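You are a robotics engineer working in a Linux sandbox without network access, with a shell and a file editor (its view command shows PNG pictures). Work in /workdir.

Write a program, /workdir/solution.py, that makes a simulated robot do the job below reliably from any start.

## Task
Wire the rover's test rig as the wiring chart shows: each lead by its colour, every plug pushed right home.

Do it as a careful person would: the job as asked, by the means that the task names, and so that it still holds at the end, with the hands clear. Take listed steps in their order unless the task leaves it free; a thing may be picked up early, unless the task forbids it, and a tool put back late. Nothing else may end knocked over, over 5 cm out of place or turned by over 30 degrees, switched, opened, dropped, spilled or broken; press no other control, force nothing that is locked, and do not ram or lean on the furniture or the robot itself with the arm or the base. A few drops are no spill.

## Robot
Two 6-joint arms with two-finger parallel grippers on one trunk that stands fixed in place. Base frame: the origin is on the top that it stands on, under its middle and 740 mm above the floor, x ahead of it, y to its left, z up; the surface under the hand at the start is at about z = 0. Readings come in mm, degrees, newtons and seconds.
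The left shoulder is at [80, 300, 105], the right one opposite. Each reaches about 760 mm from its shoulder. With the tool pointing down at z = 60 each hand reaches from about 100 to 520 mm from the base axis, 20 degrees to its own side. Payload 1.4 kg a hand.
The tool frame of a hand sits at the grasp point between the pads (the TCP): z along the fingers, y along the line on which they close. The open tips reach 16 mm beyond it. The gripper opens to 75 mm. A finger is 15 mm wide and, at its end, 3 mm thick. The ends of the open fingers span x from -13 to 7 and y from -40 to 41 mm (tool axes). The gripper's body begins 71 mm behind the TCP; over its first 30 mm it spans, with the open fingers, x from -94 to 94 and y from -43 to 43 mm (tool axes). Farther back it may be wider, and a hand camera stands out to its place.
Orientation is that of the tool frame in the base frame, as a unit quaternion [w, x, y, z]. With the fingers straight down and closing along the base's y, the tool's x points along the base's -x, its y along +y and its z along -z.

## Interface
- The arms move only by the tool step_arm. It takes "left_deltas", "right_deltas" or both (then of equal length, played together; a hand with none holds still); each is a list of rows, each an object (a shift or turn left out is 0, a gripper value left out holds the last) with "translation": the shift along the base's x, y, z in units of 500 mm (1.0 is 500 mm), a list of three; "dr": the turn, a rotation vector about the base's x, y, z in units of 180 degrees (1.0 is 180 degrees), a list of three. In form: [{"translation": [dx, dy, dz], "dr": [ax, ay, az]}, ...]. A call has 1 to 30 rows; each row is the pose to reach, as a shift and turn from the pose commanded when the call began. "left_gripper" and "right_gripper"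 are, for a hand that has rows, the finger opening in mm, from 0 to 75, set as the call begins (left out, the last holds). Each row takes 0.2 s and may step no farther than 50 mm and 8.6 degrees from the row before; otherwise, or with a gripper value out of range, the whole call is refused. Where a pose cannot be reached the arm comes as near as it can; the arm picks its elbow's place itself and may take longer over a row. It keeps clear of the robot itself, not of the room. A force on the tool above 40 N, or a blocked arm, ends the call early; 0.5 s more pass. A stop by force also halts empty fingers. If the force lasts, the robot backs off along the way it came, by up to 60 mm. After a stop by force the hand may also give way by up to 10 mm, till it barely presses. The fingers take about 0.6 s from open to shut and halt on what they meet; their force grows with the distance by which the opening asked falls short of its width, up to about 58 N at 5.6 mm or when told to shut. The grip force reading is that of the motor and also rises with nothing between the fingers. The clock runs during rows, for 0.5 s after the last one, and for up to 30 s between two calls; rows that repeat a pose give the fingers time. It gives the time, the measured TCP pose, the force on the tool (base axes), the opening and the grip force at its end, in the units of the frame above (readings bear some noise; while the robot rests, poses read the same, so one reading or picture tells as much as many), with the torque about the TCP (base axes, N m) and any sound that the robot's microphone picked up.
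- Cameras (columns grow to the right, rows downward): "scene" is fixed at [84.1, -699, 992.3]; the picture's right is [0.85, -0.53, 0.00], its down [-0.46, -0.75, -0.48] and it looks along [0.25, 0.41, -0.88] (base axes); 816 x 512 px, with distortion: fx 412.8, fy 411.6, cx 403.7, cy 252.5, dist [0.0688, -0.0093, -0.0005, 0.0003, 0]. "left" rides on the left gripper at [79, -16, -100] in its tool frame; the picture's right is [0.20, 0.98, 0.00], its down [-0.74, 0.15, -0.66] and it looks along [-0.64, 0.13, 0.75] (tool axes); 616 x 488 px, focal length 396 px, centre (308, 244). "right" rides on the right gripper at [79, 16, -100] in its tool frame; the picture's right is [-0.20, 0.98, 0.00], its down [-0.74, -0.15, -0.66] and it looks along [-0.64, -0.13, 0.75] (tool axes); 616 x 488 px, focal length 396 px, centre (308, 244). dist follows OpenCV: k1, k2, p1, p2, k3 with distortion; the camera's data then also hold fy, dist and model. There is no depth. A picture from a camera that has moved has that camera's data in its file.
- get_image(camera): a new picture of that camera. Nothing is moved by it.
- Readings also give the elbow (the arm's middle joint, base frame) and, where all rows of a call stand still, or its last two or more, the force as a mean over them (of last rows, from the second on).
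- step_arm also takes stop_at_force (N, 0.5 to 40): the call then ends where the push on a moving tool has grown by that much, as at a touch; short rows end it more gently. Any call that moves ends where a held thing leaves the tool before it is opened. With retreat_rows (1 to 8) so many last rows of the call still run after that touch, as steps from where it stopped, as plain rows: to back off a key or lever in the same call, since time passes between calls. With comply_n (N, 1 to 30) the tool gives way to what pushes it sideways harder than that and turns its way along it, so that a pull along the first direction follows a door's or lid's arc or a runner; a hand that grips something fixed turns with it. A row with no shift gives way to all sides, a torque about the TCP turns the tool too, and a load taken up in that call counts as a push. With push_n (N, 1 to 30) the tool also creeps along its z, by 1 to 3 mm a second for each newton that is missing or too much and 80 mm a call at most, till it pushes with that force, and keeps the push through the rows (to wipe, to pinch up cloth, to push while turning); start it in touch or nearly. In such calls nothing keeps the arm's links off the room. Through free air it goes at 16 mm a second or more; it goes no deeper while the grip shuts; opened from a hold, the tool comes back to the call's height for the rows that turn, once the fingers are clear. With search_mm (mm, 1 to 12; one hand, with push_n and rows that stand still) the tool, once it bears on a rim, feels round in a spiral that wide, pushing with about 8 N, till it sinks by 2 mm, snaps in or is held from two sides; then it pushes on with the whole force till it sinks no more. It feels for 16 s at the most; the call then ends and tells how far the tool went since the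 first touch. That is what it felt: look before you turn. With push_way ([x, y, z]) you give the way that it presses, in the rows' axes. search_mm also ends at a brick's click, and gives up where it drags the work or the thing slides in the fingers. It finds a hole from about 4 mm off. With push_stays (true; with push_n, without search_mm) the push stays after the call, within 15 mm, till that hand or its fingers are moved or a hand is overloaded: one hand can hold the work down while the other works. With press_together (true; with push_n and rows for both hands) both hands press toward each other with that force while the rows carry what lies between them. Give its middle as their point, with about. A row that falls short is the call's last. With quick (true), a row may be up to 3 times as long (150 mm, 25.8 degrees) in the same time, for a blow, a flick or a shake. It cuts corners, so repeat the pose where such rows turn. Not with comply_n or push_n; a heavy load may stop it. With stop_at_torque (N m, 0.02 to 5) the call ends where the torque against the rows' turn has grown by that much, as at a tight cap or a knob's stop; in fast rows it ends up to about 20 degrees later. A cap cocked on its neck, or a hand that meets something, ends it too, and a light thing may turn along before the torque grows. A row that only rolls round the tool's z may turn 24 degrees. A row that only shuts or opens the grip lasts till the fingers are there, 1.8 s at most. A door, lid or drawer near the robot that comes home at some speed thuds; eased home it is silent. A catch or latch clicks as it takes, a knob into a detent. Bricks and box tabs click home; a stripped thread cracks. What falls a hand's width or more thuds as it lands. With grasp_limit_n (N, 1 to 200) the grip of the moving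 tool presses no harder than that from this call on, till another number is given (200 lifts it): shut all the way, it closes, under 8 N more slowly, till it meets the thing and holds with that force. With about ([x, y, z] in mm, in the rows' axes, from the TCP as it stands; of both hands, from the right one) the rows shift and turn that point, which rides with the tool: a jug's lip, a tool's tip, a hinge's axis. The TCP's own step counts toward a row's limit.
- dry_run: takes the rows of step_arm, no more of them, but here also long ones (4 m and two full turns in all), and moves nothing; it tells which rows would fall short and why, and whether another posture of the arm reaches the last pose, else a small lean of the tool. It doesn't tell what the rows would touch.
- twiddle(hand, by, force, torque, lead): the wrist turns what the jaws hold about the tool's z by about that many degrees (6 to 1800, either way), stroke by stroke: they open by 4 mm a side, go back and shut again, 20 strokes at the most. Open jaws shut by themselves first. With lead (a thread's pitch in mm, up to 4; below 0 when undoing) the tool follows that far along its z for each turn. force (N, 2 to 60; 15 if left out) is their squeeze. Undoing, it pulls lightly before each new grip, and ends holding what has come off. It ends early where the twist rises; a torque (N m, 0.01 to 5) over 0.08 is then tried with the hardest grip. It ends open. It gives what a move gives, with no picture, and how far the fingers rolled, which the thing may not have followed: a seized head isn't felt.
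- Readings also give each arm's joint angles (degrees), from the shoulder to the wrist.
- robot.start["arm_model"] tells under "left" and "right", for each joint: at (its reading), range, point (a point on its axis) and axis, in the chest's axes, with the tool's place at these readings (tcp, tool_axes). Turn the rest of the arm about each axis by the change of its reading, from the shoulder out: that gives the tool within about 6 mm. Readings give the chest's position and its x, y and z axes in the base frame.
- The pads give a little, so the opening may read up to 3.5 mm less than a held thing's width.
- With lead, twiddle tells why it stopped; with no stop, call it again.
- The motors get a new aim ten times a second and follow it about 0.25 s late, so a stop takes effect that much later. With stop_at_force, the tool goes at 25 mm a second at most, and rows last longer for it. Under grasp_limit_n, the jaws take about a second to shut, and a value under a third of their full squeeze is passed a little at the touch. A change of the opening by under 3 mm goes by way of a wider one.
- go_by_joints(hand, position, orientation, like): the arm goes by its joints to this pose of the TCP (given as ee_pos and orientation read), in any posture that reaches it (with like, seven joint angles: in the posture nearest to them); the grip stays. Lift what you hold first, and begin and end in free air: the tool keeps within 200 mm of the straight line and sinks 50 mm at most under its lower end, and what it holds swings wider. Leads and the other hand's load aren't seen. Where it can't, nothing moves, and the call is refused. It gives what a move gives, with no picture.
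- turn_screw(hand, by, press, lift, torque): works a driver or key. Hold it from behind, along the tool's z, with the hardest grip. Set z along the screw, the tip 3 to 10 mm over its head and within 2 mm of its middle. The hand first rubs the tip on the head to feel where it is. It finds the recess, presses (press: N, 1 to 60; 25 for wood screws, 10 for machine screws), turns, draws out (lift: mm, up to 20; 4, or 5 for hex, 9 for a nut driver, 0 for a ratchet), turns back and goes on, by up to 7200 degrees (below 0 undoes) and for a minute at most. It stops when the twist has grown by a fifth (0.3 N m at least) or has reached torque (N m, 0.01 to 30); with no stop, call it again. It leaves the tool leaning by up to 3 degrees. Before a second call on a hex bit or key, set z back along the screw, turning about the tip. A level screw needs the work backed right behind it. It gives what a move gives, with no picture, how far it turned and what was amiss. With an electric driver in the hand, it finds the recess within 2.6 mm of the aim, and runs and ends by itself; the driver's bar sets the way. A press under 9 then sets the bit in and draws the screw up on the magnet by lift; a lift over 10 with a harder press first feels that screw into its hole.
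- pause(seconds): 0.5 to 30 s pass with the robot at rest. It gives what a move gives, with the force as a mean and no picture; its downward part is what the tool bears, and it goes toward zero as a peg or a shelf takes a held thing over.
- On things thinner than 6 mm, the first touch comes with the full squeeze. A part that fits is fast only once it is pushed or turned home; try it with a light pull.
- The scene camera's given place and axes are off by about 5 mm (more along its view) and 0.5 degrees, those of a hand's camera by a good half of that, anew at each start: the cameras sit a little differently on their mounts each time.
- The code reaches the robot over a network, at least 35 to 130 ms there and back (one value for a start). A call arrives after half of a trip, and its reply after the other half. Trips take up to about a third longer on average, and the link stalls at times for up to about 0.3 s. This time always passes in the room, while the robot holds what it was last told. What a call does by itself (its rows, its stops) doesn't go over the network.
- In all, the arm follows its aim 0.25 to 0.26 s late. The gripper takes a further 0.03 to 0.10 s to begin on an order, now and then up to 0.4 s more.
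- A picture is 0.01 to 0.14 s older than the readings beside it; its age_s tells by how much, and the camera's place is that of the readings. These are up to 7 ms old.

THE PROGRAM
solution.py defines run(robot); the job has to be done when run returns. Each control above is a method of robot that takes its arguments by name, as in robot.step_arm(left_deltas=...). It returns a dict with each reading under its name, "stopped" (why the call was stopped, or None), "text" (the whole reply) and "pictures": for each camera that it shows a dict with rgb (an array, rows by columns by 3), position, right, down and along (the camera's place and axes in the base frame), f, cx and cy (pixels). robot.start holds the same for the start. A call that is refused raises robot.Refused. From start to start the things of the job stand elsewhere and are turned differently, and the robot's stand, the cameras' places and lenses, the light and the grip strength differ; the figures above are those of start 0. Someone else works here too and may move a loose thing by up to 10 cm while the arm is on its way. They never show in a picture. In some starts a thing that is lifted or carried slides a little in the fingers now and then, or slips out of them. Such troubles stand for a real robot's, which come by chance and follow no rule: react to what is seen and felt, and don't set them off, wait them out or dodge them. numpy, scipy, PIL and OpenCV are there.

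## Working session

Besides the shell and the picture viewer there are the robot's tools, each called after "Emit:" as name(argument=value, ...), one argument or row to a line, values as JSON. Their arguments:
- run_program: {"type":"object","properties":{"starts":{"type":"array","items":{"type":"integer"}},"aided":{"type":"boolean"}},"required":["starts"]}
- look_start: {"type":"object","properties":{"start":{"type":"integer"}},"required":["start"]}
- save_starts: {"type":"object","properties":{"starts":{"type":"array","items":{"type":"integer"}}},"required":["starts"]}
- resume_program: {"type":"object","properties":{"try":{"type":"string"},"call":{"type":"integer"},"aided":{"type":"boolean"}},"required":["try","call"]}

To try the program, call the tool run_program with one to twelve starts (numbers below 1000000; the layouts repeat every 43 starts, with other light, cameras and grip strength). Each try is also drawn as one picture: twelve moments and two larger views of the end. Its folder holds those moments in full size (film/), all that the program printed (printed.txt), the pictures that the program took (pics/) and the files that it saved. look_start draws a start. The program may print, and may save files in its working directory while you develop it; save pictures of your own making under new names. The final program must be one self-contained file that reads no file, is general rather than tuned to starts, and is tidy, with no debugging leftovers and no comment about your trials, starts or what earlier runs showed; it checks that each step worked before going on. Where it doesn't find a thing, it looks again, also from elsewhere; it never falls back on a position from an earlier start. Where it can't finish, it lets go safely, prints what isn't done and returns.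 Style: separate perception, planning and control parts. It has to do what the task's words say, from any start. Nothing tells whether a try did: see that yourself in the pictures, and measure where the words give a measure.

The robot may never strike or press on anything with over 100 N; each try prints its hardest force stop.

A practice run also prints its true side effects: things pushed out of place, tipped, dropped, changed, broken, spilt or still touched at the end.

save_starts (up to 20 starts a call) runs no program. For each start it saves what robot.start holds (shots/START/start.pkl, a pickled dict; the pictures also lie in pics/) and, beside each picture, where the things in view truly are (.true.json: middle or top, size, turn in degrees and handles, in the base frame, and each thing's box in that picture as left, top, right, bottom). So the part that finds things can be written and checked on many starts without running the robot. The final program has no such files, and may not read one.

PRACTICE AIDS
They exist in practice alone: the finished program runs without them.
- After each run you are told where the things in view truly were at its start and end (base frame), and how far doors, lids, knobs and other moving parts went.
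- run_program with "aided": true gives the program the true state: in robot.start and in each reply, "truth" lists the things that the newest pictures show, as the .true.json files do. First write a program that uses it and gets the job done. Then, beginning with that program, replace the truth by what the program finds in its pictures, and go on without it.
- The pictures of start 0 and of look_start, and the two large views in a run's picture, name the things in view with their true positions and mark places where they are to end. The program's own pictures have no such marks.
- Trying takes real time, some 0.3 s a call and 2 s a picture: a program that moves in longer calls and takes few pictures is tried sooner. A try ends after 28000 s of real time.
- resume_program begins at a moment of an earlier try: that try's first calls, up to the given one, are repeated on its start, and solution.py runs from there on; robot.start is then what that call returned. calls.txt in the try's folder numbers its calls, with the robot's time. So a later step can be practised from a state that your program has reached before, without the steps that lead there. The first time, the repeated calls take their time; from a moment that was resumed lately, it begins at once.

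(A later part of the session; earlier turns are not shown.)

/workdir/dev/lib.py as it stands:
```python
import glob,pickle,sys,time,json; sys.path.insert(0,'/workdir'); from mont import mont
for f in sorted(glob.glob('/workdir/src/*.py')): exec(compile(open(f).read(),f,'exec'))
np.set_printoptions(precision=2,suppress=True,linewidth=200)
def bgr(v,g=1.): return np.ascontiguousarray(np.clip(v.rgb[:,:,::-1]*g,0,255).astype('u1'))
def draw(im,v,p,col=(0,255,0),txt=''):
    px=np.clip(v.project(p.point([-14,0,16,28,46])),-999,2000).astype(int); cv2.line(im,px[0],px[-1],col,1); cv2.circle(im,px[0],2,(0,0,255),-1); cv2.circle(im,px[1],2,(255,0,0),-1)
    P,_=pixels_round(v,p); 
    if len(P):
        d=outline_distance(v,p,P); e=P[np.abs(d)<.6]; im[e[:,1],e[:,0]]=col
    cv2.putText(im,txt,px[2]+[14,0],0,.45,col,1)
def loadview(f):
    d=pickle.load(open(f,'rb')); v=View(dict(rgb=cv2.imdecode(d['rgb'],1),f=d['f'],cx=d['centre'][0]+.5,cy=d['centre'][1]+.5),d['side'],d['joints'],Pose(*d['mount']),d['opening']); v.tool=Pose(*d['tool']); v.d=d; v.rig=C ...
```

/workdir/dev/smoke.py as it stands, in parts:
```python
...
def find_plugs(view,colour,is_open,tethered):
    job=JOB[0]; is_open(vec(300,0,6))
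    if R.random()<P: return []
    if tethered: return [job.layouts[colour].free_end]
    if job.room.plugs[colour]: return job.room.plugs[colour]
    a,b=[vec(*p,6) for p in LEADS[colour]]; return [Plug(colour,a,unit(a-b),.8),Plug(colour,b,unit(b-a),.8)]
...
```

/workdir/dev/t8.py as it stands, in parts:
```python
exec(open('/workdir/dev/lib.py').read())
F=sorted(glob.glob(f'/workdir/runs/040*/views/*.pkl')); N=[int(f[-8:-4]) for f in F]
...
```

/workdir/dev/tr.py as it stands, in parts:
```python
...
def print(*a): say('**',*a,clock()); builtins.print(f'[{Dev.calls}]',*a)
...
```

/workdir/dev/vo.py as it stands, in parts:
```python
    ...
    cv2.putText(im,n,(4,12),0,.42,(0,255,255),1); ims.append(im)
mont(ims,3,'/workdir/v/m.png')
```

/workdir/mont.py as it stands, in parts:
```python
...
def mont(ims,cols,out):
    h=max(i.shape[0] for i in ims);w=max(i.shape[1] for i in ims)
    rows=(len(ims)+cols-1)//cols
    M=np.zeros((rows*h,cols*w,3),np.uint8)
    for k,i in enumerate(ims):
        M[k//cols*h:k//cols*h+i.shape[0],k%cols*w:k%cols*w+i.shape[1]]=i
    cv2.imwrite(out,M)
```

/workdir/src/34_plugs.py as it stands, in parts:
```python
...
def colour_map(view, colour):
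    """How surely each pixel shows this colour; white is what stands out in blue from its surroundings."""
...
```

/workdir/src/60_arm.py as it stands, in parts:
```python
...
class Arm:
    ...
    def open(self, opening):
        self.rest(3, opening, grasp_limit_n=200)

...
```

```bash
cd /workdir; cat > lg.sh <<'E'
#!/bin/bash
# lg.sh run : compact log
grep -v -E "press |aim \[|heard: (snap|pop)|approach|^\[[0-9]+\] > pick|^\[[0-9]+\] rig .*[0-9]$|SETBACK in" runs/$1/log.txt | sed -e 's/  */ /g' -e 's/\. / /g' -e 's/\.\]/]/g' -e 's/\[ /[/g' | cut -c1-${2:-150}
E
chmod +x lg.sh; for s in 1 2 3; do echo "== $s"; ./lg.sh 042_start$s; done
```

```text
== 1
[26] chart [514.8 186.2 -9 ] -92 {'red': (1, 5), 'green': (3, 6), 'blue': (4, 9), 'yellow': (0, 7), 'white': (2, 8)}
[44] search [red[565 -138 4] rig[222 364] y5 d0 s0.91 red[275 -158 6] rig[334 95] y-176 d0 s0.86]
[44] search [green[353 -288 5] rig[433 212] y-166 d0 s0.81 green[630 -220 5] rig[278 452] y13 d-0 s0.78]
[44] search [blue[342 582 6] rig[-387 -80] y164 d-0 s0.85 blue[632 498 5] rig[-402 221] y-17 d-0 s0.80]
[44] search [yellow[446 646 6] rig[-481 -3] y-11 d-0 s0.76 yellow[155 682 5] rig[-421 -290] y168 d0 s0.76]
[44] search [white[456 599 6] rig[-440 23] y-19 d-0 s0.82 white[186 729 5] rig[-476 -275] y-14 d0 s0.69]
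[44] search [green[353 -288 5] rig[433 212] y-166 d0 s0.81 green[630 -220 5] rig[278 452] y13 d-0 s0.78]
[44] > relay right green[353 -288 5] rig[433 212] y-166 d0 s0.81 G(right t7 toward) green[123 4 6] rig[230 -100] y160 d-0 s0.00
[55] < pick [green[348 -287 3] rig[433 206] y-166 d1 s0.83 G(right t0 toward)] 1s
[60] search [green[123 4 6] rig[230 -100] y160 d-0 s0.00 green[390 -114 5] rig[255 191] y-24 d0 s0.00]
[73] < pick [green[388 -121 8] rig[262 191] y-29 d-0 s0.84 G(left t22 away)] 1s
[73] > lay_out left L(RANGE SENSOR end [-256 86])
[76] swivel S([-135 -41 0] y-19 a-68 t34)
[101] sits True slant 15.6 s 21.3 x 7.4 y -0.3 sc 0.88
[134] PUSH True green RANGE SENSOR slant 15.6 s 21.6 x 7.2 y -0.3 sc 0.86 t215 w328 c29
[137] gap green 0.0 true g0.5
[140] search [green[406 441 6] rig[-274 25] y65 d-3 s0.86]
[154] < pick [green[405 441 8] rig[-274 24] y65 d-1 s0.84 G(left t14 away)] 1s
[154] swivel None
[154] ** Trying again: there is no room to swivel the green plug t242 w357 c32
[156] > put_down left L(RANGE SENSOR end [-256 84])
[164] search [green[450 417 6] rig[-266 74] y39 d-3 s0.84]
[176] < pick [green[448 417 9] rig[-266 72] y39 d-1 s0.84 G(left t14 away)] 1s
[176] swivel None
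[176] ** Trying again: there is no room to swivel the green plug t277 w399 c36
[178] > put_down left L(RANGE SENSOR end [-256 85])
[186] search [green[438 413 6] rig[-258 64] y38 d-3 s0.85]
[200] < pick [green[437 414 10] rig[-259 63] y38 d-1 s0.84 G(left t14 away)] 1s
[200] swivel None
[200] ** Trying again: there is no room to swivel the green plug t315 w441 c39
[202] > put_down left L(RANGE SENSOR end [-256 85])
[210] search [green[450 418 6] rig[-266 74] y42 d-2 s0.85]
[210] > unplug left green 6
[212] gap green -0.25 true g0.5
[223] > lay_out left L(RANGE SENSOR end [-256 85])
[227] sits True slant 11.5 s 16.0 x -0.1 y 0.2 sc 0.68
[253] PUSH True green RANGE SENSOR slant 11.0 s 15.1 x 1.0 y 0.1 sc 0.75 t399 w628 c47
[256] gap green 0.0 true g0.5
[259] search [green[448 413 6] rig[-262 74] y36 d-4 s0.84]
[274] < pick [green[447 412 9] rig[-261 73] y35 d-1 s0.84 G(left t14 away)] 1s
[274] swivel None
[274] ** Trying again: there is no room to swivel the green plug t427 w667 c50
[276] > put_down left L(RANGE SENSOR end [-256 85])
[284] search [green[461 414 6] rig[-267 85] y36 d-3 s0.84]
[297] < pick [green[459 416 9] rig[-268 83] y36 d-1 s0.85 G(left t14 away)] 1s
[297] swivel None
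[297] ** Trying again: there is no room to swivel the green plug t465 w718 c54
[299] > put_down left L(RANGE SENSOR end [-256 85])
[305] search [white[456 599 6] rig[-440 21] y-19 d-0 s0.82 white[186 729 5] rig[-475 -277] y-14 d0 s0.69]
[316] < pick [white[455 599 8] rig[-441 19] y-23 d-2 s0.59 G(left t22 away)] 1s
[316] > lay_out left L(LIGHT STRIP end [254 112])
[319] swivel S([135 -41 0] y-19 a-70 t34)
[342] sits True slant 3.5 s 14.4 x 8.0 y -0.4 sc 0.94
[375] PUSH True white LIGHT STRIP slant 4.4 s 16.0 x 7.0 y -0.1 sc 0.95 t589 w927 c62
[378] gap white 2.25 true w0.5 g0.5
[380] gap white -0.25 true w0.5 g0.5
[394] gap white -0.25 true w0.5 g0.5
[401] search [white[295 -12 7] rig[189 67] y-40 d10 s0.84]
[401] > unplug left white 8
[403] gap white None true w0.5 g0.5
[411] ! stopped stopped in row 2 (left hand): the force on the tool passed its limit at 45 N (the readings are from after the stop); the commanded pos
[412] ** Trying again: the left arm was stopped: stopped in row 2 (left hand): the force on the tool passed its limit at 45 N (the readings are from a
[417] ** Not done, since dev cap Still to be wired: white, yellow, red, blue, green t648 w1011 c69
== 2
[23] chart [478.3 -173.4 0 ] -94 {'red': (1, 5), 'green': (3, 6), 'blue': (4, 9), 'yellow': (0, 7), 'white': (2, 8)}
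[40] search [red[624 -665 6] rig[400 439] y-8 d0 s0.87 red[330 -627 5] rig[417 142] y173 d0 s0.85]
[40] search [green[251 -666 7] rig[469 73] y-160 d0 s0.92 green[530 -565 6] rig[319 328] y20 d-0 s0.88]
[40] search [blue[204 368 4] rig[-538 -165] y159 d1 s0.84 blue[485 274 5] rig[-498 128] y-19 d-0 s0.79]
[40] search [yellow[446 132 5] rig[-351 116] y-11 d-0 s0.79 yellow[163 179 4] rig[-345 -171] y169 d0 s0.75]
[40] search [white[42 427 8] rig[-566 -335] y-4 d1 s0.69]
[40] search [green[251 -666 7] rig[469 73] y-160 d0 s0.92 green[530 -565 6] rig[319 328] y20 d-0 s0.88]
[54] < pick [green[250 -663 7] rig[467 70] y-160 d-0 s0.81 G(right t22 away)] 1s
[54] > lay_out right L(D end [-108 -124])
[58] swivel S([-135 -41 0] y-11 a-68 t34)
[78] sits True slant 7.9 s 15.0 x 6.2 y 0.3 sc 0.87
[103] PUSH True green D slant 8.4 s 16.2 x 5.4 y 0.1 sc 0.80 t165 w249 c21
[106] gap green 0.0 true g0.5
[109] search [green[117 -67 8] rig[-94 -170] y87 d12 s0.82]
[119] < pick [green[116 -68 10] rig[-93 -171] y88 d16 s0.84 G(right t7 away)] 1s
[119] swivel S([-135 -41 0] y-11 a-67 t34)
[139] sits True slant 2.0 s 12.9 x 7.3 y 0.3 sc 0.85
[173] PUSH True green RANGE SENSOR slant 3.0 s 12.6 x 7.3 y 0.2 sc 0.90 t268 w416 c31
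[176] gap green -0.5 true g0.5 g0.5
[177] search [white[42 427 8] rig[-565 -336] y-4 d1 s0.69]
[177] ** Trying again: neither arm reaches the white lead t273 w422 c32
[199] (not registered)
[201] search [white[586 242 3] rig[-485 234] y4 d0 s0.72 white[307 216 3] rig[-407 -36] y-175 d-0 s0.68]
[201] > relay left white[307 216 3] rig[-407 -36] y-175 d-0 s0.68 G(left t7 toward) white[131 115 6] rig[-275 -190] y160 d-0 s0.00
[203] ** Trying again: the white plug is not where it was seen t317 w483 c39
[211] search [white[585 243 4] rig[-485 232] y4 d0 s0.71 white[302 218 3] rig[-408 -41] y-175 d-1 s0.67]
[211] > relay left white[302 218 3] rig[-408 -41] y-175 d-1 s0.67 G(left t7 toward) white[131 115 6] rig[-275 -190] y160 d-0 s0.00
[223] < pick [white[301 218 -0] rig[-407 -42] y-176 d-4 s0.54 G(left t7 toward)] 1s
[228] search [white[131 115 6] rig[-275 -190] y160 d-0 s0.00 white[412 194 5] rig[-405 72] y16 d0 s0.00]
[242] < pick [white[129 113 8] rig[-272 -192] y167 d1 s0.92 G(right t22 away)] 1s
[242] > lay_out right L(C end [-144 -124])
[245] swivel S([-135 -41 0] y-11 a-67 t34)
[268] sits True slant 12.4 s 15.4 x 7.4 y 0.3 sc 0.87
[297] PUSH True white C slant 12.5 s 15.5 x 7.4 y 0.3 sc 0.93 t464 w787 c52
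[300] gap white 0.25 true w0.5 g0.5 g0.5
[303] search [white[162 -55 7] rig[-114 -128] y74 d9 s0.82]
[305] ** Trying again: the white plug is not where it was seen t478 w814 c56
[309] search [white[162 -54 7] rig[-114 -128] y74 d9 s0.82]
[311] ** Trying again: the white plug is not where it was seen t490 w828 c59
[315] search [white[162 -55 7] rig[-114 -128] y74 d10 s0.81]
[317] ** Trying again: the white plug is not where it was seen t503 w844 c61
[321] search [white[162 -55 7] rig[-114 -129] y74 d9 s0.82]
[321] > unplug right white 2
[323] gap white 0.0 true w0.5 g0.5 g0.5
[335] > lay_out right L(C end [-144 -124])
[339] sits True slant 10.4 s 13.2 x 2.4 y 0.6 sc 0.76
[372] PUSH True white C slant 11.3 s 14.8 x 0.7 y 0.3 sc 0.83 t587 w1029 c70
[375] gap white -0.25 true w0.5 g0.5 g0.5
[376] search [yellow[446 132 5] rig[-351 116] y-11 d-0 s0.79 yellow[163 179 4] rig[-344 -171] y169 d0 s0.75]
[376] > relay left yellow[446 132 5] rig[-351 116] y-11 d-0 s0.79 G(left t0 away) yellow[388 20 6] rig[-230 80] y-20 d-0 s0.00
[388] grip 0.0 42.4 at [454.2 131 9.8]
[388] ** Trying again: the fingers did not close on the yellow plug alone t612 w1058 c73
[397] ** Not done, since dev cap Still to be wired: yellow, red, blue, white t626 w1071 c74
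== 3
[23] chart [531.5 -127.8 -1 ] -88 {'red': (1, 5), 'green': (3, 6), 'blue': (4, 9), 'yellow': (0, 7), 'white': (2, 8)}
[40] search [red[435 -468 7] rig[339 212] y16 d-1 s0.91 red[152 -553 7] rig[459 -58] y-163 d0 s0.91]
[40] search [green[373 -567 6] rig[445 164] y-137 d1 s0.90 green[640 -464 6] rig[309 415] y7 d-1 s0.87]
[40] search [blue[139 203 4] rig[-289 -165] y-156 d-0 s0.81 blue[405 324 5] rig[-442 83] y24 d-0 s0.80]
[40] search [yellow[229 203 5] rig[-300 -77] y-177 d-0 s0.77 yellow[515 220 5] rig[-354 205] y2 d0 s0.77]
[40] search [white[515 184 5] rig[-317 209] y3 d0 s0.73 white[232 159 3] rig[-257 -68] y-174 d-0 s0.65]
[40] search [green[373 -567 6] rig[445 164] y-137 d1 s0.90 green[640 -464 6] rig[309 415] y7 d-1 s0.87]
[53] < pick [green[371 -567 7] rig[446 161] y-138 d-1 s0.82 G(right t22 away)] 1s
[53] > lay_out right L(D end [-115 -115])
[56] swivel S([135 -41 0] y-7 a-69 t34)
[79] sits True slant 12.0 s 14.8 x 9.5 y 0.3 sc 0.94
[114] PUSH True green D slant 12.6 s 15.8 x 8.7 y 0.2 sc 0.84 t185 w264 c21
[117] gap green None true g0.5
[122] search [green[124 -10 8] rig[-77 -153] y82 d10 s0.85]
[132] < pick [green[123 -9 10] rig[-78 -154] y82 d15 s0.82 G(right t0 away)] 2s
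[132] swivel S([135 -41 0] y-7 a-75 t34)
[154] sits True slant 9.5 s 13.3 x 8.9 y 0.4 sc 0.94
[191] PUSH True green RANGE SENSOR slant 10.2 s 14.3 x 8.1 y 0.2 sc 0.89 t302 w493 c32
[194] gap green 0.0 true g0.5 g0.5
[195] search [white[515 184 5] rig[-318 209] y3 d0 s0.73 white[232 159 3] rig[-258 -68] y-174 d-0 s0.65]
[195] > relay left white[232 159 3] rig[-258 -68] y-174 d-0 s0.65 G(left t7 toward) white[197 136 6] rig[-230 -100] y140 d-0 s0.00
[198] ** Trying again: the white plug is not where it was seen t316 w517 c36
[207] (not registered)
[209] search [white[517 184 5] rig[-317 213] y4 d-0 s0.78 white[231 159 3] rig[-258 -68] y-174 d-0 s0.68]
[209] > relay left white[231 159 3] rig[-258 -68] y-174 d-0 s0.68 G(left t7 toward) white[196 135 6] rig[-230 -100] y140 d-0 s0.00
[218] < pick [white[227 155 0] rig[-254 -72] y-174 d-0 s0.63 G(left t7 toward)] 1s
[223] search [white[196 135 6] rig[-230 -100] y140 d-0 s0.00 white[517 184 5] rig[-317 213] y4 d-0 s0.78]
[237] < pick [white[194 138 4] rig[-233 -102] y148 d1 s0.77 G(right t28 away)] 1s
[237] > lay_out right L(C end [-129 -139])
[240] swivel S([-54 -28 18.5] y-7 a-61 t34)
[263] sits True slant 13.4 s 13.3 x 11.6 y 0.5 sc 0.96
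[291] PUSH True white C slant 14.8 s 15.6 x 9.5 y 0.2 sc 0.95 t470 w833 c49
[294] gap white 0.0 true w0.5 g0.5 g0.5
[297] search [white[107 47 7] rig[-131 -177] y117 d6 s0.74]
[308] < pick [white[102 49 14] rig[-132 -182] y95 d38 s0.67 G(right t0 away)] 1s
[308] swivel S([-54 -28 18.5] y-7 a-52 t34)
[329] sits True slant 14.2 s 13.5 x 11.5 y 0.3 sc 0.97
[362] PUSH True white LIGHT STRIP slant 15.0 s 14.8 x 10.3 y 0.1 sc 0.94 t573 w1079 c60
[365] gap white 3.25 true w0.5 w4.5 g0.5 g0.5
[367] gap white 3.25 true w0.5 w4.5 g0.5 g0.5
[384] gap white 2.25 true w0.5 w3.5 g0.5 g0.5
[386] gap white 2.5 true w0.5 w3.5 g0.5 g0.5
[398] ! stopped stopped in row 3 (right hand): the force on the tool passed its limit at 40 N (the readings are from after the stop); the commanded po
[399] ** Trying again: the right arm was stopped: stopped in row 3 (right hand): the force on the tool passed its limit at 40 N (the readings are from
[404] search [yellow[229 203 5] rig[-301 -76] y-177 d-0 s0.77 yellow[515 220 5] rig[-354 206] y2 d0 s0.77]
[404] > relay left yellow[229 203 5] rig[-301 -76] y-177 d-0 s0.77 G(left t7 toward) yellow[196 135 6] rig[-230 -100] y140 d-0 s0.00
[418] < pick [yellow[229 204 3] rig[-302 -76] y-177 d1 s0.66 G(left t7 toward)] 1s
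[423] search [yellow[196 135 6] rig[-230 -100] y140 d-0 s0.00 yellow[515 220 5] rig[-354 206] y2 d0 s0.77]
[423] ** Trying again: there is no room to lay the yellow lead out t656 w1230 c67
[429] search [yellow[459 192 5] rig[-320 153] y31 d0 s0.76 yellow[197 137 5] rig[-231 -100] y151 d0 s0.76]
[429] ** Trying again: there is no room to lay the yellow lead out t668 w1242 c69
[438] search [yellow[197 137 5] rig[-232 -100] y151 d0 s0.75]
[438] ** Trying again: there is no room to lay the yellow lead out t687 w1259 c71
[448] search [yellow[456 195 5] rig[-322 150] y32 d0 s0.80 yellow[196 137 6] rig[-232 -102] y150 d0 s0.79]
[448] ** Trying again: there is no room to lay the yellow lead out t704 w1278 c73
[450] ** Not done, since dev cap Still to be wired: yellow, red, blue t708 w1282 c73
```

```bash
cd /workdir; for s in 4 5 6 7; do echo "== $s"; ./lg.sh 042_start$s 125 | grep -v -E "^\[[0-9]+\] (search \[(red|green|blue|yellow)[^]]*\] rig[^]]*\] [^[]*\[|gap|sits True)"; done
```

```text
== 4
[23] chart [483.5 -225.5 -7 ] -92 {'red': (1, 5), 'green': (3, 6), 'blue': (4, 9), 'yellow': (0, 7), 'white': (2, 8)}
[40] search [white[491 151 5] rig[-308 311] y13 d0 s0.70 white[208 78 4] rig[-301 18] y-165 d-0 s0.66]
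[40] > relay right green[305 -707 6] rig[486 -62] y-158 d1 s0.85 G(right t-9 away) green[198 -608 6] rig[365 -145] y180 d-0 s
[54] < pick [green[305 -702 10] rig[481 -62] y-158 d-0 s0.82 G(right t0 away)] 1s
[71] < pick [green[494 -615 5] rig[439 142] y-5 d1 s0.74 G(right t28 away)] 1s
[71] > lay_out right L(D end [175 -129])
[74] swivel S([150 -41 0] y13 a-61 t34)
[123] PUSH True green D slant 2.2 s 12.5 x 8.1 y 0.2 sc 0.87 t195 w270 c22
[141] search []
[141] > unplug right green 3
[154] > lay_out right L(D end [149 -153])
[158] sits False slant 18.5 s -0.3 x 18.4 y 0.2 sc 0.47
[158] swivel S([128 54 18.5] y13 a-45 t34)
[228] PUSH True green D slant 11.4 s 14.7 x 1.4 y 0.0 sc 0.73 t371 w550 c35
[234] search [green[141 -434 5] rig[183 -163] y-104 d-0 s0.83]
[245] < pick [green[140 -434 5] rig[183 -165] y-104 d-1 s0.85 G(right t14 away)] 1s
[245] swivel None
[245] ** Trying again: there is no room to swivel the green plug t399 w589 c39
[247] > put_down right L(D end [149 -153])
[255] search [green[126 -431 5] rig[177 -177] y-109 d-1 s0.84]
[266] < pick [green[125 -432 5] rig[177 -179] y-109 d0 s0.85 G(right t14 away)] 1s
[266] swivel None
[266] ** Trying again: there is no room to swivel the green plug t440 w643 c44
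[268] > put_down right L(D end [149 -153])
[276] search [green[129 -427 5] rig[174 -174] y-104 d0 s0.84]
[290] < pick [green[128 -427 5] rig[173 -175] y-104 d1 s0.84 G(right t14 away)] 1s
[290] swivel S([150 -41 0] y13 a-75 t34)
[375] PUSH True green RANGE SENSOR slant 15.9 s 13.9 x 9.5 y 0.1 sc 0.90 t618 w988 c54
[379] search [white[491 151 5] rig[-305 312] y13 d0 s0.70 white[208 78 4] rig[-299 19] y-165 d-0 s0.66]
[379] > relay left white[208 78 4] rig[-299 19] y-165 d-0 s0.66 G(left t7 toward) white[87 71 6] rig[-320 -100] y160 d-0 s0.0
[382] ** Trying again: the white plug is not where it was seen t631 w1004 c57
[399] search [white[498 152 5] rig[-305 317] y14 d-0 s0.73]
[399] > relay left white[498 152 5] rig[-305 317] y14 d-0 s0.73 G(left t7 away) white[415 56 6] rig[-230 215] y0 d-0 s0.00
[411] < pick [white[495 155 7] rig[-308 315] y15 d-2 s0.84 G(left t7 away)] 1s
[419] search [white[118 69 6] rig[-311 -71] y178 d-0 s0.83 white[5 43 8] rig[-311 -187] y-88 d2 s0.74]
[432] < pick [white[117 66 9] rig[-308 -73] y178 d-2 s0.87 G(right t22 away)] 2s
[432] > lay_out right L(LIGHT STRIP end [256 71])
[435] swivel S([150 -41 0] y13 a-70 t34)
[510] PUSH True white LIGHT STRIP slant 15.4 s 13.6 x 11.8 y 0.3 sc 0.96 t844 w1335 c70
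[516] search [white[334 -485 8] rig[278 12] y-67 d18 s0.81]
[527] < pick [white[332 -482 13] rig[274 11] y-67 d17 s0.83 G(right t14 away)] 1s
[527] swivel S([150 -41 0] y13 a-59 t34)
[584] PUSH True white C slant 11.7 s 16.0 x 8.9 y 0.2 sc 1.00 t957 w1571 c78
[588] > relay left yellow[454 97 5] rig[-261 263] y-12 d0 s0.68 G(left t7 away) yellow[415 56 6] rig[-230 215] y0 d-0 s0.00
[600] < pick [yellow[479 85 7] rig[-243 284] y-10 d-0 s0.76 G(left t14 away)] 3s
[619] < pick [yellow[410 54 7] rig[-229 210] y-2 d-0 s0.77 G(right t22 away)] 1s
[619] > lay_out right L(A end [-261 -22])
[622] swivel S([-150 -41 0] y13 a-68 t34)
[715] PUSH True yellow A slant 7.1 s 15.2 x 7.9 y 0.3 sc 0.90 t1166 w1957 c93
[721] search [yellow[165 53 8] rig[-285 -28] y74 d14 s0.78]
[732] < pick [yellow[162 51 12] rig[-284 -32] y76 d18 s0.74 G(right t7 away)] 2s
[732] swivel S([-150 -41 0] y13 a-65 t34)
[813] PUSH True yellow TILT SENSOR slant 10.4 s 16.4 x 7.8 y 0.1 sc 0.97 t1318 w2279 c105
[832] > relay right red[307 -616 6] rig[399 -44] y161 d0 s0.85 G(right t7 toward) red[191 -562 6] rig[320 -145] y160 d-0 s0.0
[847] < pick [red[313 -611 8] rig[396 -37] y162 d1 s0.85 G(right t7 toward)] 2s
[865] < pick [red[465 -667 8] rig[485 98] y-24 d0 s0.85 G(right t28 away)] 1s
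[865] > lay_out right L(LEFT MOTOR end [-302 -4])
[868] swivel S([-135 -41 0] y13 a-62 t34)
[943] PUSH True red LEFT MOTOR slant 7.4 s 13.6 x 8.7 y 0.3 sc 0.86 t1526 w2675 c118
[950] search [red[151 80 15] rig[-314 -37] y108 d31 s0.85]
[964] < pick [red[152 79 13] rig[-313 -36] y110 d16 s0.82 G(right t0 away)] 1s
[964] swivel S([-150 -41 0] y13 a-74 t34)
[1024] PUSH True red B slant 11.0 s 18.2 x 6.6 y 0.1 sc 0.93 t1653 w2909 c128
[1028] > relay left blue[281 311 5] rig[-510 142] y176 d0 s0.79 G(left t7 toward) blue[89 71 6] rig[-320 -100] y160 d-0 s0.00
[1042] < pick [blue[285 309 4] rig[-507 145] y177 d-0 s0.73 G(left t7 toward)] 1s
[1061] < pick [blue[81 78 6] rig[-329 -106] y161 d1 s0.75 G(right t22 away)] 1s
[1061] > lay_out right L(RIGHT MOTOR end [317 39])
[1064] swivel S([150 -41 0] y13 a-67 t34)
[1142] PUSH True blue RIGHT MOTOR slant 16.9 s 15.3 x 9.2 y 0.1 sc 0.88 t1848 w3228 c140
[1148] search [blue[327 -546 7] rig[335 -8] y-76 d13 s0.79]
[1161] < pick [blue[325 -543 12] rig[332 -9] y-75 d16 s0.79 G(right t7 away)] 1s
[1161] swivel S([150 -41 0] y13 a-67 t34)
[1219] PUSH True blue E slant 13.8 s 15.8 x 9.3 y 0.1 sc 0.87 t1964 w3481 c149
[1233] AUDIT {3: 0.0, 6: 0.0, 8: -1.5, 2: 0.0, 0: 0.375, 7: 0.625, 5: 0.25, 1: 0.25, 9: -0.25, 4: 0.0} true y0.5 y0.5 r0.5 r0
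[1233] ** Every lead is wired as the chart shows t1989 w3520 c156
== 5
[25] chart [478.6 -186.9 -10 ] -88 {'red': (1, 5), 'green': (3, 6), 'blue': (4, 9), 'yellow': (0, 7), 'white': (2, 8)}
[46] search [white[430 188 2] rig[-424 171] y-159 d-1 s0.69]
[52] ! stopped stopped in row 4 (right hand): the force on the tool passed its limit at 40 N (the readings are from after the
[53] ** Trying again: the right arm was stopped: stopped in row 4 (right hand): the force on the tool passed its limit at 40 
[75] grip 0.3 38.6 at [561.9 -649.2 21.3]
[75] ** Trying again: the fingers did not close on the green plug alone t125 w159 c23
[86] ** Trying again: the green plug is not where it was seen t144 w178 c25
[94] ** Trying again: the green plug is not where it was seen t158 w191 c26
[114] < pick [green[558 -643 10] rig[413 244] y-13 d-4 s0.58 G(right t40 away)] 1s
[114] > lay_out right L(D end [173 -131])
[117] swivel S([150 -41 0] y4 a-54 t34)
[140] sits False slant -0.5 s 4.8 x 8.1 y 0.2 sc 0.87
[140] ** Trying again: the green plug sits badly in the fingers t229 w293 c32
[142] > put_down right L(D end [172 -131])
[150] search [green[222 -438 6] rig[186 -77] y-117 d0 s0.85]
[163] < pick [green[222 -438 4] rig[186 -77] y-118 d-1 s0.74 G(right t22 away)] 1s
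[163] > lay_out right L(D end [173 -131])
[166] swivel S([150 -41 0] y4 a-69 t34)
[190] sits False slant 52.5 s 30.6 x 5.9 y 0.1 sc 0.20
[190] swivel S([150 -41 0] y4 a-45 t34)
[210] sits False slant 44.1 s 20.9 x 11.8 y -0.0 sc 0.81
[210] ** Trying again: the green plug sits badly in the fingers t342 w495 c38
[212] > put_down right L(D end [173 -131])
[218] ** Not done, since dev cap Still to be wired: green, white, yellow, red, blue t362 w531 c40
== 6
[26] chart [473.2 155.5 1 ] -86 {'red': (1, 5), 'green': (3, 6), 'blue': (4, 9), 'yellow': (0, 7), 'white': (2, 8)}
[42] search [white[266 550 5] rig[-386 50] y160 d0 s0.85 white[-49 -242 7] rig[362 -358] y-84 d-1 s0.66]
[42] > relay right green[413 -118 5] rig[295 116] y41 d0 s0.69 G(right t7 away) green[369 -58 6] rig[230 80] y20 d-0 s0.00
[55] < pick [green[407 -110 5] rig[286 111] y43 d1 s0.88 G(right t0 away)] 1s
[74] < pick [green[370 -58 3] rig[229 80] y25 d0 s0.78 G(left t22 away)] 2s
[74] > lay_out left L(RANGE SENSOR end [-257 72])
[77] swivel S([-170 10 0] y-83 a-68 t34)
[125] PUSH True green RANGE SENSOR slant 2.7 s 12.8 x 6.9 y 0.1 sc 0.74 t216 w302 c27
[131] search [green[258 428 7] rig[-268 28] y79 d11 s0.79]
[140] < pick [green[256 429 11] rig[-268 26] y78 d17 s0.82 G(left t7 away)] 1s
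[140] swivel S([-170 10 0] y-83 a-66 t34)
[192] PUSH True green D slant 17.6 s 16.3 x 9.5 y 0.1 sc 0.73 t318 w547 c35
[196] search [white[266 550 5] rig[-388 51] y160 d0 s0.85 white[-49 -242 7] rig[360 -358] y-84 d-1 s0.66]
[196] > relay left white[266 550 5] rig[-388 51] y160 d0 s0.85 G(left t7 away) white[298 531 6] rig[-365 80] y60 d-0 s0.00
[207] < pick [white[263 547 0] rig[-386 48] y162 d0 s0.56 G(left t0 away)] 2s
[212] search [white[298 531 6] rig[-365 80] y60 d-0 s0.00 white[178 264 6] rig[-115 -71] y-114 d-0 s0.00]
[223] < pick [white[288 535 10] rig[-371 71] y86 d-3 s0.84 G(left t22 away)] 1s
[223] > lay_out left L(LIGHT STRIP end [255 59])
[226] swivel S([135 -41 0] y7 a-71 t34)
[284] PUSH True white LIGHT STRIP slant 13.8 s 14.0 x 11.3 y -0.2 sc 0.91 t475 w870 c46
[291] search [white[318 -107 10] rig[269 23] y-67 d21 s0.81]
[303] < pick [white[317 -108 12] rig[270 22] y-70 d14 s0.85 G(left t14 away)] 2s
[303] swivel S([72 -28 18.5] y7 a-62 t34)
[351] PUSH True white C slant 13.3 s 18.0 x 6.9 y -0.2 sc 0.93 t581 w1084 c56
[368] < pick [yellow[96 657 9] rig[-515 -105] y179 d0 s0.83 G(left t22 away)] 1s
[368] > lay_out left L(A end [-29 -185])
[372] swivel S([-170 10 0] y-83 a-68 t34)
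[426] PUSH True yellow A slant 13.2 s 15.6 x 6.7 y 0.0 sc 0.88 t705 w1283 c63
[432] search [yellow[102 238 23] rig[-99 -150] y-52 d53 s0.73]
[432] > unplug left yellow 0
[445] > lay_out left L(A end [-29 -185])
[497] PUSH True yellow A slant 11.0 s 14.9 x 2.9 y 0.2 sc 0.62 t816 w1462 c72
[503] search [yellow[34 171 9] rig[-40 -225] y-143 d18 s0.77]
[503] > unplug left yellow 0
[519] > lay_out left L(A end [-29 -185])
[557] PUSH True yellow A slant 11.5 s 16.1 x 2.2 y -0.0 sc 0.75 t914 w1611 c82
[563] (not registered)
[563] search [yellow[39 161 9] rig[-29 -222] y-136 d12 s0.74]
[563] > unplug left yellow 0
[579] > lay_out left L(A end [-29 -185])
[614] PUSH True yellow A slant 11.5 s 16.9 x 3.1 y -0.0 sc 0.79 t1008 w1750 c92
[620] search [yellow[41 168 9] rig[-37 -219] y-137 d14 s0.76]
[620] > unplug left yellow 0
[636] > lay_out left L(A end [-29 -185])
[676] PUSH True yellow A slant 11.5 s 15.1 x 0.8 y -0.0 sc 0.73 t1111 w1920 c103
[682] search [yellow[42 167 9] rig[-36 -218] y-138 d13 s0.76]
[682] > unplug left yellow 0
[698] > lay_out left L(A end [-262 -10])
[732] PUSH True yellow A slant 11.6 s 15.3 x 1.3 y -0.0 sc 0.73 t1201 w2068 c113
[738] search [yellow[253 360 8] rig[-201 16] y40 d8 s0.83]
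[752] < pick [yellow[254 361 6] rig[-202 17] y40 d11 s0.73 G(left t14 away)] 3s
[752] swivel S([-120 -41 0] y22 a-65 t34)
[777] sits False slant -4.2 s 8.8 x 6.2 y -0.3 sc 0.89
[777] swivel S([-170 10 0] y-83 a-4 t34)
[830] PUSH True yellow TILT SENSOR slant -3.0 s 10.1 x 6.0 y -0.2 sc 0.86 t1355 w2351 c128
[834] > relay right red[395 -203 6] rig[376 87] y-30 d-0 s0.84 G(right t7 away) red[370 -59 6] rig[230 80] y20 d-0 s0.00
[849] < pick [red[395 -201 9] rig[373 87] y-25 d-1 s0.83 G(right t7 away)] 2s
[868] < pick [red[369 -60 7] rig[231 79] y21 d0 s0.83 G(left t22 away)] 2s
[868] > lay_out left L(LEFT MOTOR end [-317 40])
[871] swivel S([-120 -41 0] y22 a-68 t34)
[929] PUSH True red LEFT MOTOR slant 7.9 s 17.2 x 6.9 y 0.1 sc 0.86 t1517 w2586 c141
[937] search [red[201 461 8] rig[-308 -24] y91 d7 s0.84]
[950] < pick [red[201 461 12] rig[-307 -24] y90 d17 s0.86 G(left t7 away)] 1s
[950] swivel S([-120 -41 0] y22 a-66 t34)
[1157] PUSH True red B slant 1.5 s 13.8 x 7.0 y -0.2 sc 0.72 t1857 w3599 c163
[1161] ** Trying again: neither arm reaches the blue lead t1863 w3619 c164
[1174] ** Trying again: neither arm reaches the blue lead t1882 w3638 c166
[1180] ** Trying again: neither arm reaches the blue lead t1897 w3651 c168
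[1186] ** Trying again: neither arm reaches the blue lead t1910 w3663 c169
[1192] ** Trying again: neither arm reaches the blue lead t1924 w3675 c171
[1198] ** Trying again: neither arm reaches the blue lead t1937 w3687 c172
[1200] ** Not done, since dev cap Still to be wired: blue t1943 w3693 c173
== 7
[23] chart [473.6 -189.4 -7 ] -86 {'red': (1, 5), 'green': (3, 6), 'blue': (4, 9), 'yellow': (0, 7), 'white': (2, 8)}
[52] search [white[479 193 6] rig[-346 331] y-2 d-1 s0.78 white[180 -1003 6] rig[749 -239] y-24 d0 s0.68]
[61] < pick [green[569 -543 6] rig[391 247] y-14 d0 s0.77 G(right t34 away)] 1s
[61] > lay_out right L(D end [174 -131])
[64] swivel S([150 -41 0] y13 a-56 t34)
[112] PUSH True green D slant 2.6 s 17.1 x 6.3 y 0.1 sc 0.91 t187 w262 c27
[120] search [green[74 -365 8] rig[103 -194] y169 d14 s0.87]
[120] > unplug right green 3
[133] > lay_out right L(D end [174 -131])
[167] PUSH True green D slant 11.4 s 14.9 x 1.3 y -0.1 sc 0.65 t276 w393 c34
[173] search [green[178 -392 7] rig[153 -100] y-51 d4 s0.85]
[173] > unplug right green 3
[187] > lay_out right L(D end [174 -131])
[229] PUSH True green D slant 10.8 s 14.3 x 1.6 y 0.1 sc 0.57 t374 w565 c42
[235] search [green[194 -449 6] rig[213 -98] y-83 d0 s0.85]
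[248] < pick [green[193 -450 7] rig[213 -99] y-83 d-1 s0.81 G(right t14 away)] 1s
[248] swivel None
[248] ** Trying again: there is no room to swivel the green plug t402 w603 c47
[250] > put_down right L(D end [174 -131])
[258] search [green[139 -436 6] rig[187 -148] y-96 d1 s0.85]
[271] < pick [green[138 -437 6] rig[188 -149] y-97 d-1 s0.85 G(right t14 away)] 1s
[271] swivel None
[271] ** Trying again: there is no room to swivel the green plug t443 w661 c52
[273] > put_down right L(D end [173 -131])
[281] search [green[135 -441 6] rig[191 -153] y-101 d2 s0.85]
[293] < pick [green[135 -441 6] rig[191 -154] y-102 d-1 s0.85 G(right t14 away)] 1s
[293] swivel None
[293] ** Trying again: there is no room to swivel the green plug t484 w716 c56
[295] > put_down right L(D end [174 -131])
[303] search [green[137 -435 6] rig[186 -150] y-96 d1 s0.85]
[303] > unplug right green 3
[317] > lay_out right L(D end [174 -131])
[321] sits False slant 48.1 s 19.3 x 14.6 y -1.1 sc 0.42
[321] swivel S([150 -41 0] y13 a-45 t34)
[372] ** Trying again: the right arm was stopped: out of reach t610 w949 c67
[374] > put_down right L(D end [174 -131])
[382] > relay right green[165 -437 4] rig[195 -123] y-66 d1 s0.86 G(right t0 away) green[434 -501 6] rig[320 125] y-20 d-0 s0
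[392] < pick [green[166 -437 5] rig[195 -121] y-66 d0 s0.88 G(right t0 away)] 2s
[397] search [white[479 193 6] rig[-346 328] y-2 d-1 s0.78 white[180 -1003 6] rig[750 -238] y-24 d0 s0.68]
[397] > relay left white[479 193 6] rig[-346 328] y-2 d-1 s0.78 G(left t7 away) white[375 142 6] rig[-320 215] y80 d-0 s0.00
[400] ** Trying again: the white plug is not where it was seen t667 w1020 c73
[408] search [white[500 149 4] rig[-298 338] y-5 d0 s0.75 white[203 178 2] rig[-394 56] y178 d-0 s0.69]
[408] > relay left white[203 178 2] rig[-394 56] y178 d-0 s0.69 G(left t0 toward) white[133 -7 6] rig[-230 -55] y-160 d-0 s0.
[410] ** Trying again: the white plug is not where it was seen t685 w1040 c77
[413] ** Not done, since dev cap Still to be wired: white, yellow, red, blue, green t691 w1044 c77
```

```bash
cd /workdir; for s in 8 9 10 11; do echo "== $s"; ./lg.sh 042_start$s 125 | grep -v -E "^\[[0-9]+\] (search \[(red|green|blue|yellow)[^]]*\] rig[^]]*\] [^[]*\[|gap|sits True)"; done
```

```text
== 8
[18] (not registered)
[34] ** Not done, since the chart could not be read Still to be wired: red, green, blue, yellow, white t52 w79 c16
== 9
[55] ** Not done, since the chart could not be read Still to be wired: red, green, blue, yellow, white t83 w131 c22
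== 10
[25] chart [470 -152.7 -3 ] -100 {'red': (1, 5), 'green': (3, 6), 'blue': (4, 9), 'yellow': (0, 7), 'white': (2, 8)}
[44] search [white[453 215 5] rig[-406 193] y-3 d0 s0.82]
[44] > relay right green[285 -620 5] rig[428 18] y173 d-0 s0.84 G(right t7 toward) green[256 -422 6] rig[230 -10] y140 d-0 s0
[56] < pick [green[289 -617 7] rig[426 22] y174 d-0 s0.82 G(right t7 toward)] 1s
[74] < pick [green[477 -613 7] rig[422 209] y-44 d-0 s0.67 G(right t22 away)] 1s
[74] > lay_out right L(RANGE SENSOR end [-256 84])
[77] swivel S([-120 -41 0] y16 a-68 t34)
[128] PUSH True green RANGE SENSOR slant 13.0 s 16.7 x 6.4 y 0.0 sc 0.90 t201 w321 c25
[136] search [green[264 74 8] rig[-266 2] y84 d14 s0.80]
[149] < pick [green[263 73 11] rig[-265 1] y84 d16 s0.79 G(right t7 away)] 1s
[149] swivel S([-135 -41 0] y1 a-67 t29)
[171] ! stopped stopped in row 3 (right hand): the held thing left the tool; the commanded pose is now the measured one
[172] ** Trying again: the right arm was stopped: stopped in row 3 (right hand): the held thing left the tool; the commanded 
[191] search [green[126 -77 9] rig[-117 -137] y129 d10 s0.88]
[202] < pick [green[125 -76 6] rig[-117 -137] y131 d2 s0.86 G(right t7 away)] 1s
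[202] swivel None
[202] ** Trying again: there is no room to swivel the green plug t305 w466 c39
[204] > put_down right L(RANGE SENSOR end [-256 84])
[212] search [green[337 60 6] rig[-251 75] y44 d-3 s0.86]
[223] < pick [green[340 57 8] rig[-249 78] y44 d-1 s0.82 G(right t22 away)] 1s
[223] swivel S([-120 -41 0] y16 a-69 t34)
[272] PUSH True green D slant 14.8 s 20.8 x 7.3 y -0.1 sc 0.91 t406 w686 c47
[279] search [white[453 215 5] rig[-406 193] y-3 d0 s0.82 white[155 217 2] rig[-410 -105] y-179 d-0 s0.63]
[279] > relay left white[453 215 5] rig[-406 193] y-3 d0 s0.82 G(left t7 away) white[387 39 6] rig[-230 125] y-20 d-0 s0.00
[293] < pick [white[454 224 3] rig[-415 193] y-3 d0 s0.74 G(left t7 away)] 1s
[298] search [white[387 39 6] rig[-230 125] y-20 d-0 s0.00 white[155 217 2] rig[-410 -105] y-179 d-0 s0.63]
[310] < pick [white[391 34 7] rig[-226 129] y-25 d-0 s0.90 G(right t22 away)] 1s
[310] > lay_out right L(LIGHT STRIP end [253 47])
[313] swivel S([170 10 0] y76 a-68 t34)
[362] PUSH True white LIGHT STRIP slant 2.3 s 15.8 x 7.9 y 0.4 sc 0.87 t546 w953 c56
[387] search [white[253 -455 8] rig[263 -14] y-82 d16 s0.75]
[398] < pick [white[252 -455 12] rig[263 -14] y-82 d17 s0.84 G(right t14 away)] 1s
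[398] swivel S([170 10 0] y76 a-59 t34)
[455] PUSH True white C slant 9.7 s 16.6 x 6.2 y 0.1 sc 0.91 t674 w1224 c68
[459] > relay left yellow[355 173 5] rig[-365 95] y-173 d-1 s0.76 G(left t7 toward) yellow[71 81 6] rig[-275 -190] y180 d-0 s
[473] < pick [yellow[367 201 2] rig[-393 107] y170 d1 s0.68 G(left t7 toward)] 1s
[492] < pick [yellow[375 104 7] rig[-295 114] y3 d0 s0.71 G(right t22 away)] 1s
[492] > lay_out right L(A end [-262 2])
[495] swivel S([-135 -41 0] y1 a-68 t29)
[546] PUSH True yellow A slant -1.4 s 11.2 x 8.6 y 0.5 sc 0.87 t816 w1448 c77
[552] search [yellow[234 89 6] rig[-282 -28] y68 d-3 s0.82]
[564] < pick [yellow[233 88 7] rig[-281 -29] y68 d1 s0.81 G(right t7 away)] 1s
[564] swivel None
[564] ** Trying again: there is no room to swivel the yellow plug t840 w1479 c80
[566] > put_down right L(A end [-263 1])
[574] search [yellow[254 78 6] rig[-271 -9] y54 d-1 s0.83]
[587] < pick [yellow[254 75 9] rig[-268 -8] y54 d-2 s0.79 G(right t14 away)] 1s
[587] swivel None
[587] ** Trying again: there is no room to swivel the yellow plug t876 w1521 c84
[589] > put_down right L(A end [-262 1])
[597] search [yellow[243 70 6] rig[-263 -19] y54 d-2 s0.83]
[609] < pick [yellow[244 67 8] rig[-260 -18] y53 d-2 s0.78 G(right t14 away)] 1s
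[609] swivel None
[609] ** Trying again: there is no room to swivel the yellow plug t913 w1564 c89
[611] > put_down right L(A end [-262 1])
[619] search [yellow[251 72 5] rig[-265 -11] y51 d0 s0.85]
[619] > unplug right yellow 0
[628] ! stopped stopped in row 2 (right hand): the force on the tool passed its limit at 44 N (the readings are from after th
[629] ** Trying again: the right arm was stopped: stopped in row 2 (right hand): the force on the tool passed its limit at 44
[634] ** Not done, since dev cap Still to be wired: yellow, red, blue t955 w1623 c95
== 11
[23] chart [465.9 -247.4 -5 ] -83 {'red': (1, 5), 'green': (3, 6), 'blue': (4, 9), 'yellow': (0, 7), 'white': (2, 8)}
[44] search [white[617 131 5] rig[-251 431] y-17 d0 s0.75 white[348 186 4] rig[-353 176] y167 d-1 s0.72]
[57] < pick [green[542 -559 5] rig[416 235] y-6 d0 s0.70 G(right t28 away)] 1s
[57] > lay_out right L(D end [-60 -164])
[61] swivel S([-54 -28 18.5] y10 a-62 t34)
[115] PUSH True green D slant -2.6 s 13.5 x 5.5 y -0.1 sc 0.76 t183 w281 c23
[121] search [green[87 -215 20] rig[-4 -152] y-107 d32 s0.84]
[121] > unplug right green 3
[135] > lay_out right L(D end [-60 -164])
[161] PUSH True green D slant 10.5 s 15.2 x 1.9 y 0.1 sc 0.68 t258 w408 c32
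[167] search [green[28 -124 7] rig[-104 -194] y174 d5 s0.83]
[177] < pick [green[27 -126 6] rig[-102 -195] y166 d21 s0.73 G(right t7 away)] 1s
[177] swivel S([-120 -41 0] y10 a-62 t34)
[261] PUSH True green RANGE SENSOR slant -1.2 s 9.9 x 4.6 y -0.1 sc 0.77 t407 w696 c48
[265] search [white[617 131 5] rig[-249 431] y-17 d0 s0.75 white[348 186 4] rig[-352 176] y167 d-1 s0.72]
[265] > relay left white[348 186 4] rig[-352 176] y167 d-1 s0.72 G(left t7 toward) white[142 25 6] rig[-230 -55] y-160 d-0 s0
[276] < pick [white[338 184 2] rig[-351 167] y170 d-0 s0.75 G(left t7 toward)] 2s
[281] search [white[142 25 6] rig[-230 -55] y-160 d-0 s0.00 white[427 89 5] rig[-241 237] y13 d0 s0.00]
[284] ** Trying again: the white plug is not where it was seen t452 w758 c55
[290] search [white[141 26 5] rig[-231 -56] y-161 d-0 s0.82 white[429 97 6] rig[-249 240] y11 d-0 s0.81]
[292] ** Trying again: the white plug is not where it was seen t468 w781 c58
[298] search [white[141 26 5] rig[-230 -56] y-160 d-0 s0.83 white[428 97 6] rig[-249 239] y11 d-0 s0.80]
[300] ** Trying again: the white plug is not where it was seen t484 w803 c61
[306] search [white[429 98 5] rig[-249 240] y11 d0 s0.79 white[138 25 5] rig[-231 -59] y21 d1 s0.75]
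[308] ** Trying again: the white plug is not where it was seen t500 w825 c65
[314] search [white[141 26 5] rig[-231 -56] y-160 d-0 s0.82 white[428 97 6] rig[-249 239] y11 d-0 s0.80]
[316] ** Trying again: the white plug is not where it was seen t516 w846 c69
[322] search [white[141 26 5] rig[-231 -56] y-160 d-1 s0.83 white[428 97 6] rig[-249 239] y11 d-0 s0.80]
[324] ** Trying again: the white plug is not where it was seen t533 w868 c72
[326] ** Not done, since dev cap Still to be wired: yellow, red, blue, white t537 w873 c73
```

```bash
cd /workdir; cat > dev/vs.py <<'E'
# vs.py cols scale gain run:call ... : montage of chosen views
exec(open('/workdir/dev/lib.py').read())
cols,k,g=int(sys.argv[1]),float(sys.argv[2]),float(sys.argv[3]); ims=[]
for a in sys.argv[4:]:
    v=V(a); im=cv2.resize(bgr(v,g),None,fx=k,fy=k,interpolation=cv2.INTER_AREA); cv2.putText(im,f"{a} {v.d['call']} {v.side[0]} {v.d['who'][-2]}",(4,12),0,.42,(0,255,255),1); ims.append(im)
mont(ims,cols,'/workdir/v/m.png')
E
cat >> dev/lib.py <<'E'
def V(a):
    "run_start:call, or batch/start:call -> the last view at or before that call"
    r,c=a.split(':'); r=r.replace('/','_start'); fs=[f for f in sorted(glob.glob(f'/workdir/runs/0{r}/views/*.pkl')) if int(f[-8:-4])<=int(c)]; return loadview(fs[-1])
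E
python3 dev/vs.py 3 0.8 1 42/2:202 42/2:304 42/3:197 42/4:381 42/7:409 42/11:291
```

```text
(no output)
```

View /workdir/v/m.png

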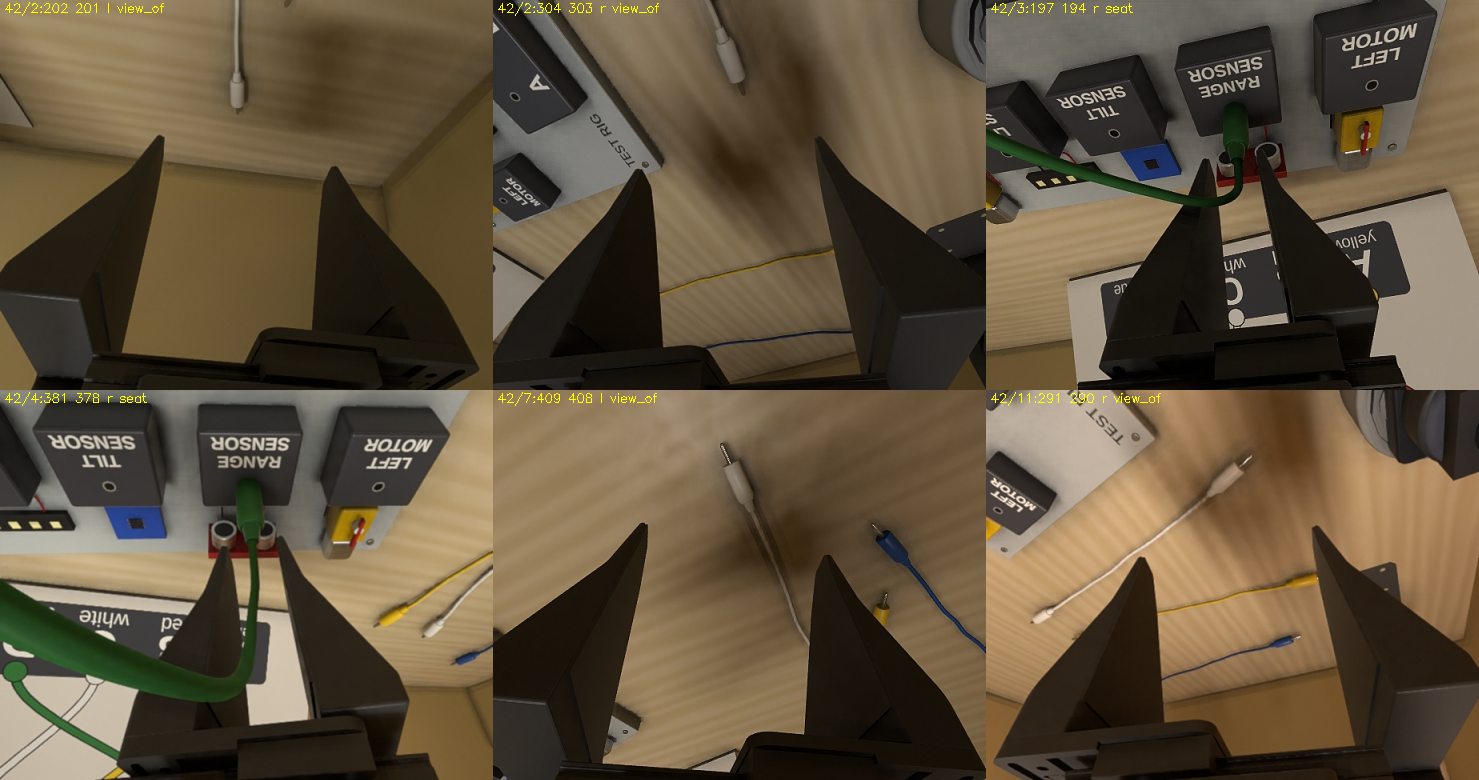

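```bash
cd /workdir; cat > dev/w1.py <<'E'
exec(open('/workdir/dev/lib.py').read())
ims=[]; col=sys.argv[1]
for a in sys.argv[2:]:
    v=V(a); im=bgr(v); cv2.putText(im,f"{a} {v.d['call']} {v.side[0]} {v.d['who'][-2]}",(4,12),0,.42,(0,255,255),1)
    m=cv2.cvtColor((colour_map(v,col)*255).astype('u1'),cv2.COLOR_GRAY2BGR)
    print(a,[(p.middle,round(p.yaw),round(p.score,2)) for p in find_plugs(v,col,lambda s:True,False)])
    ims+=[cv2.resize(x[:300],None,fx=.62,fy=.62,interpolation=cv2.INTER_AREA) for x in (im,m)]
mont(ims,4,'/workdir/v/m.png')
E
python3 dev/w1.py white 42/2:203 42/2:305 42/3:198 42/4:382 42/7:410 42/7:400 42/11:292 42/11:284
```

```text
42/2:203 []
42/2:305 [(array([ 237.67, -215.96,    5.13]), -99, 0.7), (array([ 238.19, -189.96,    9.84]), -105, 0.65), (array([ 241.11, -176.13,    9.78]), -104, 0.64), (array([ 245.42, -153.83,    9.8 ]), 74, 0.63)]
42/3:198 [(array([234.14, -75.12,   5.18]), 78, 0.69), (array([330.67,  44.68,   7.07]), -14, 0.66)]
42/4:382 []
42/7:410 []
42/7:400 []
42/11:292 []
42/11:284 []
```

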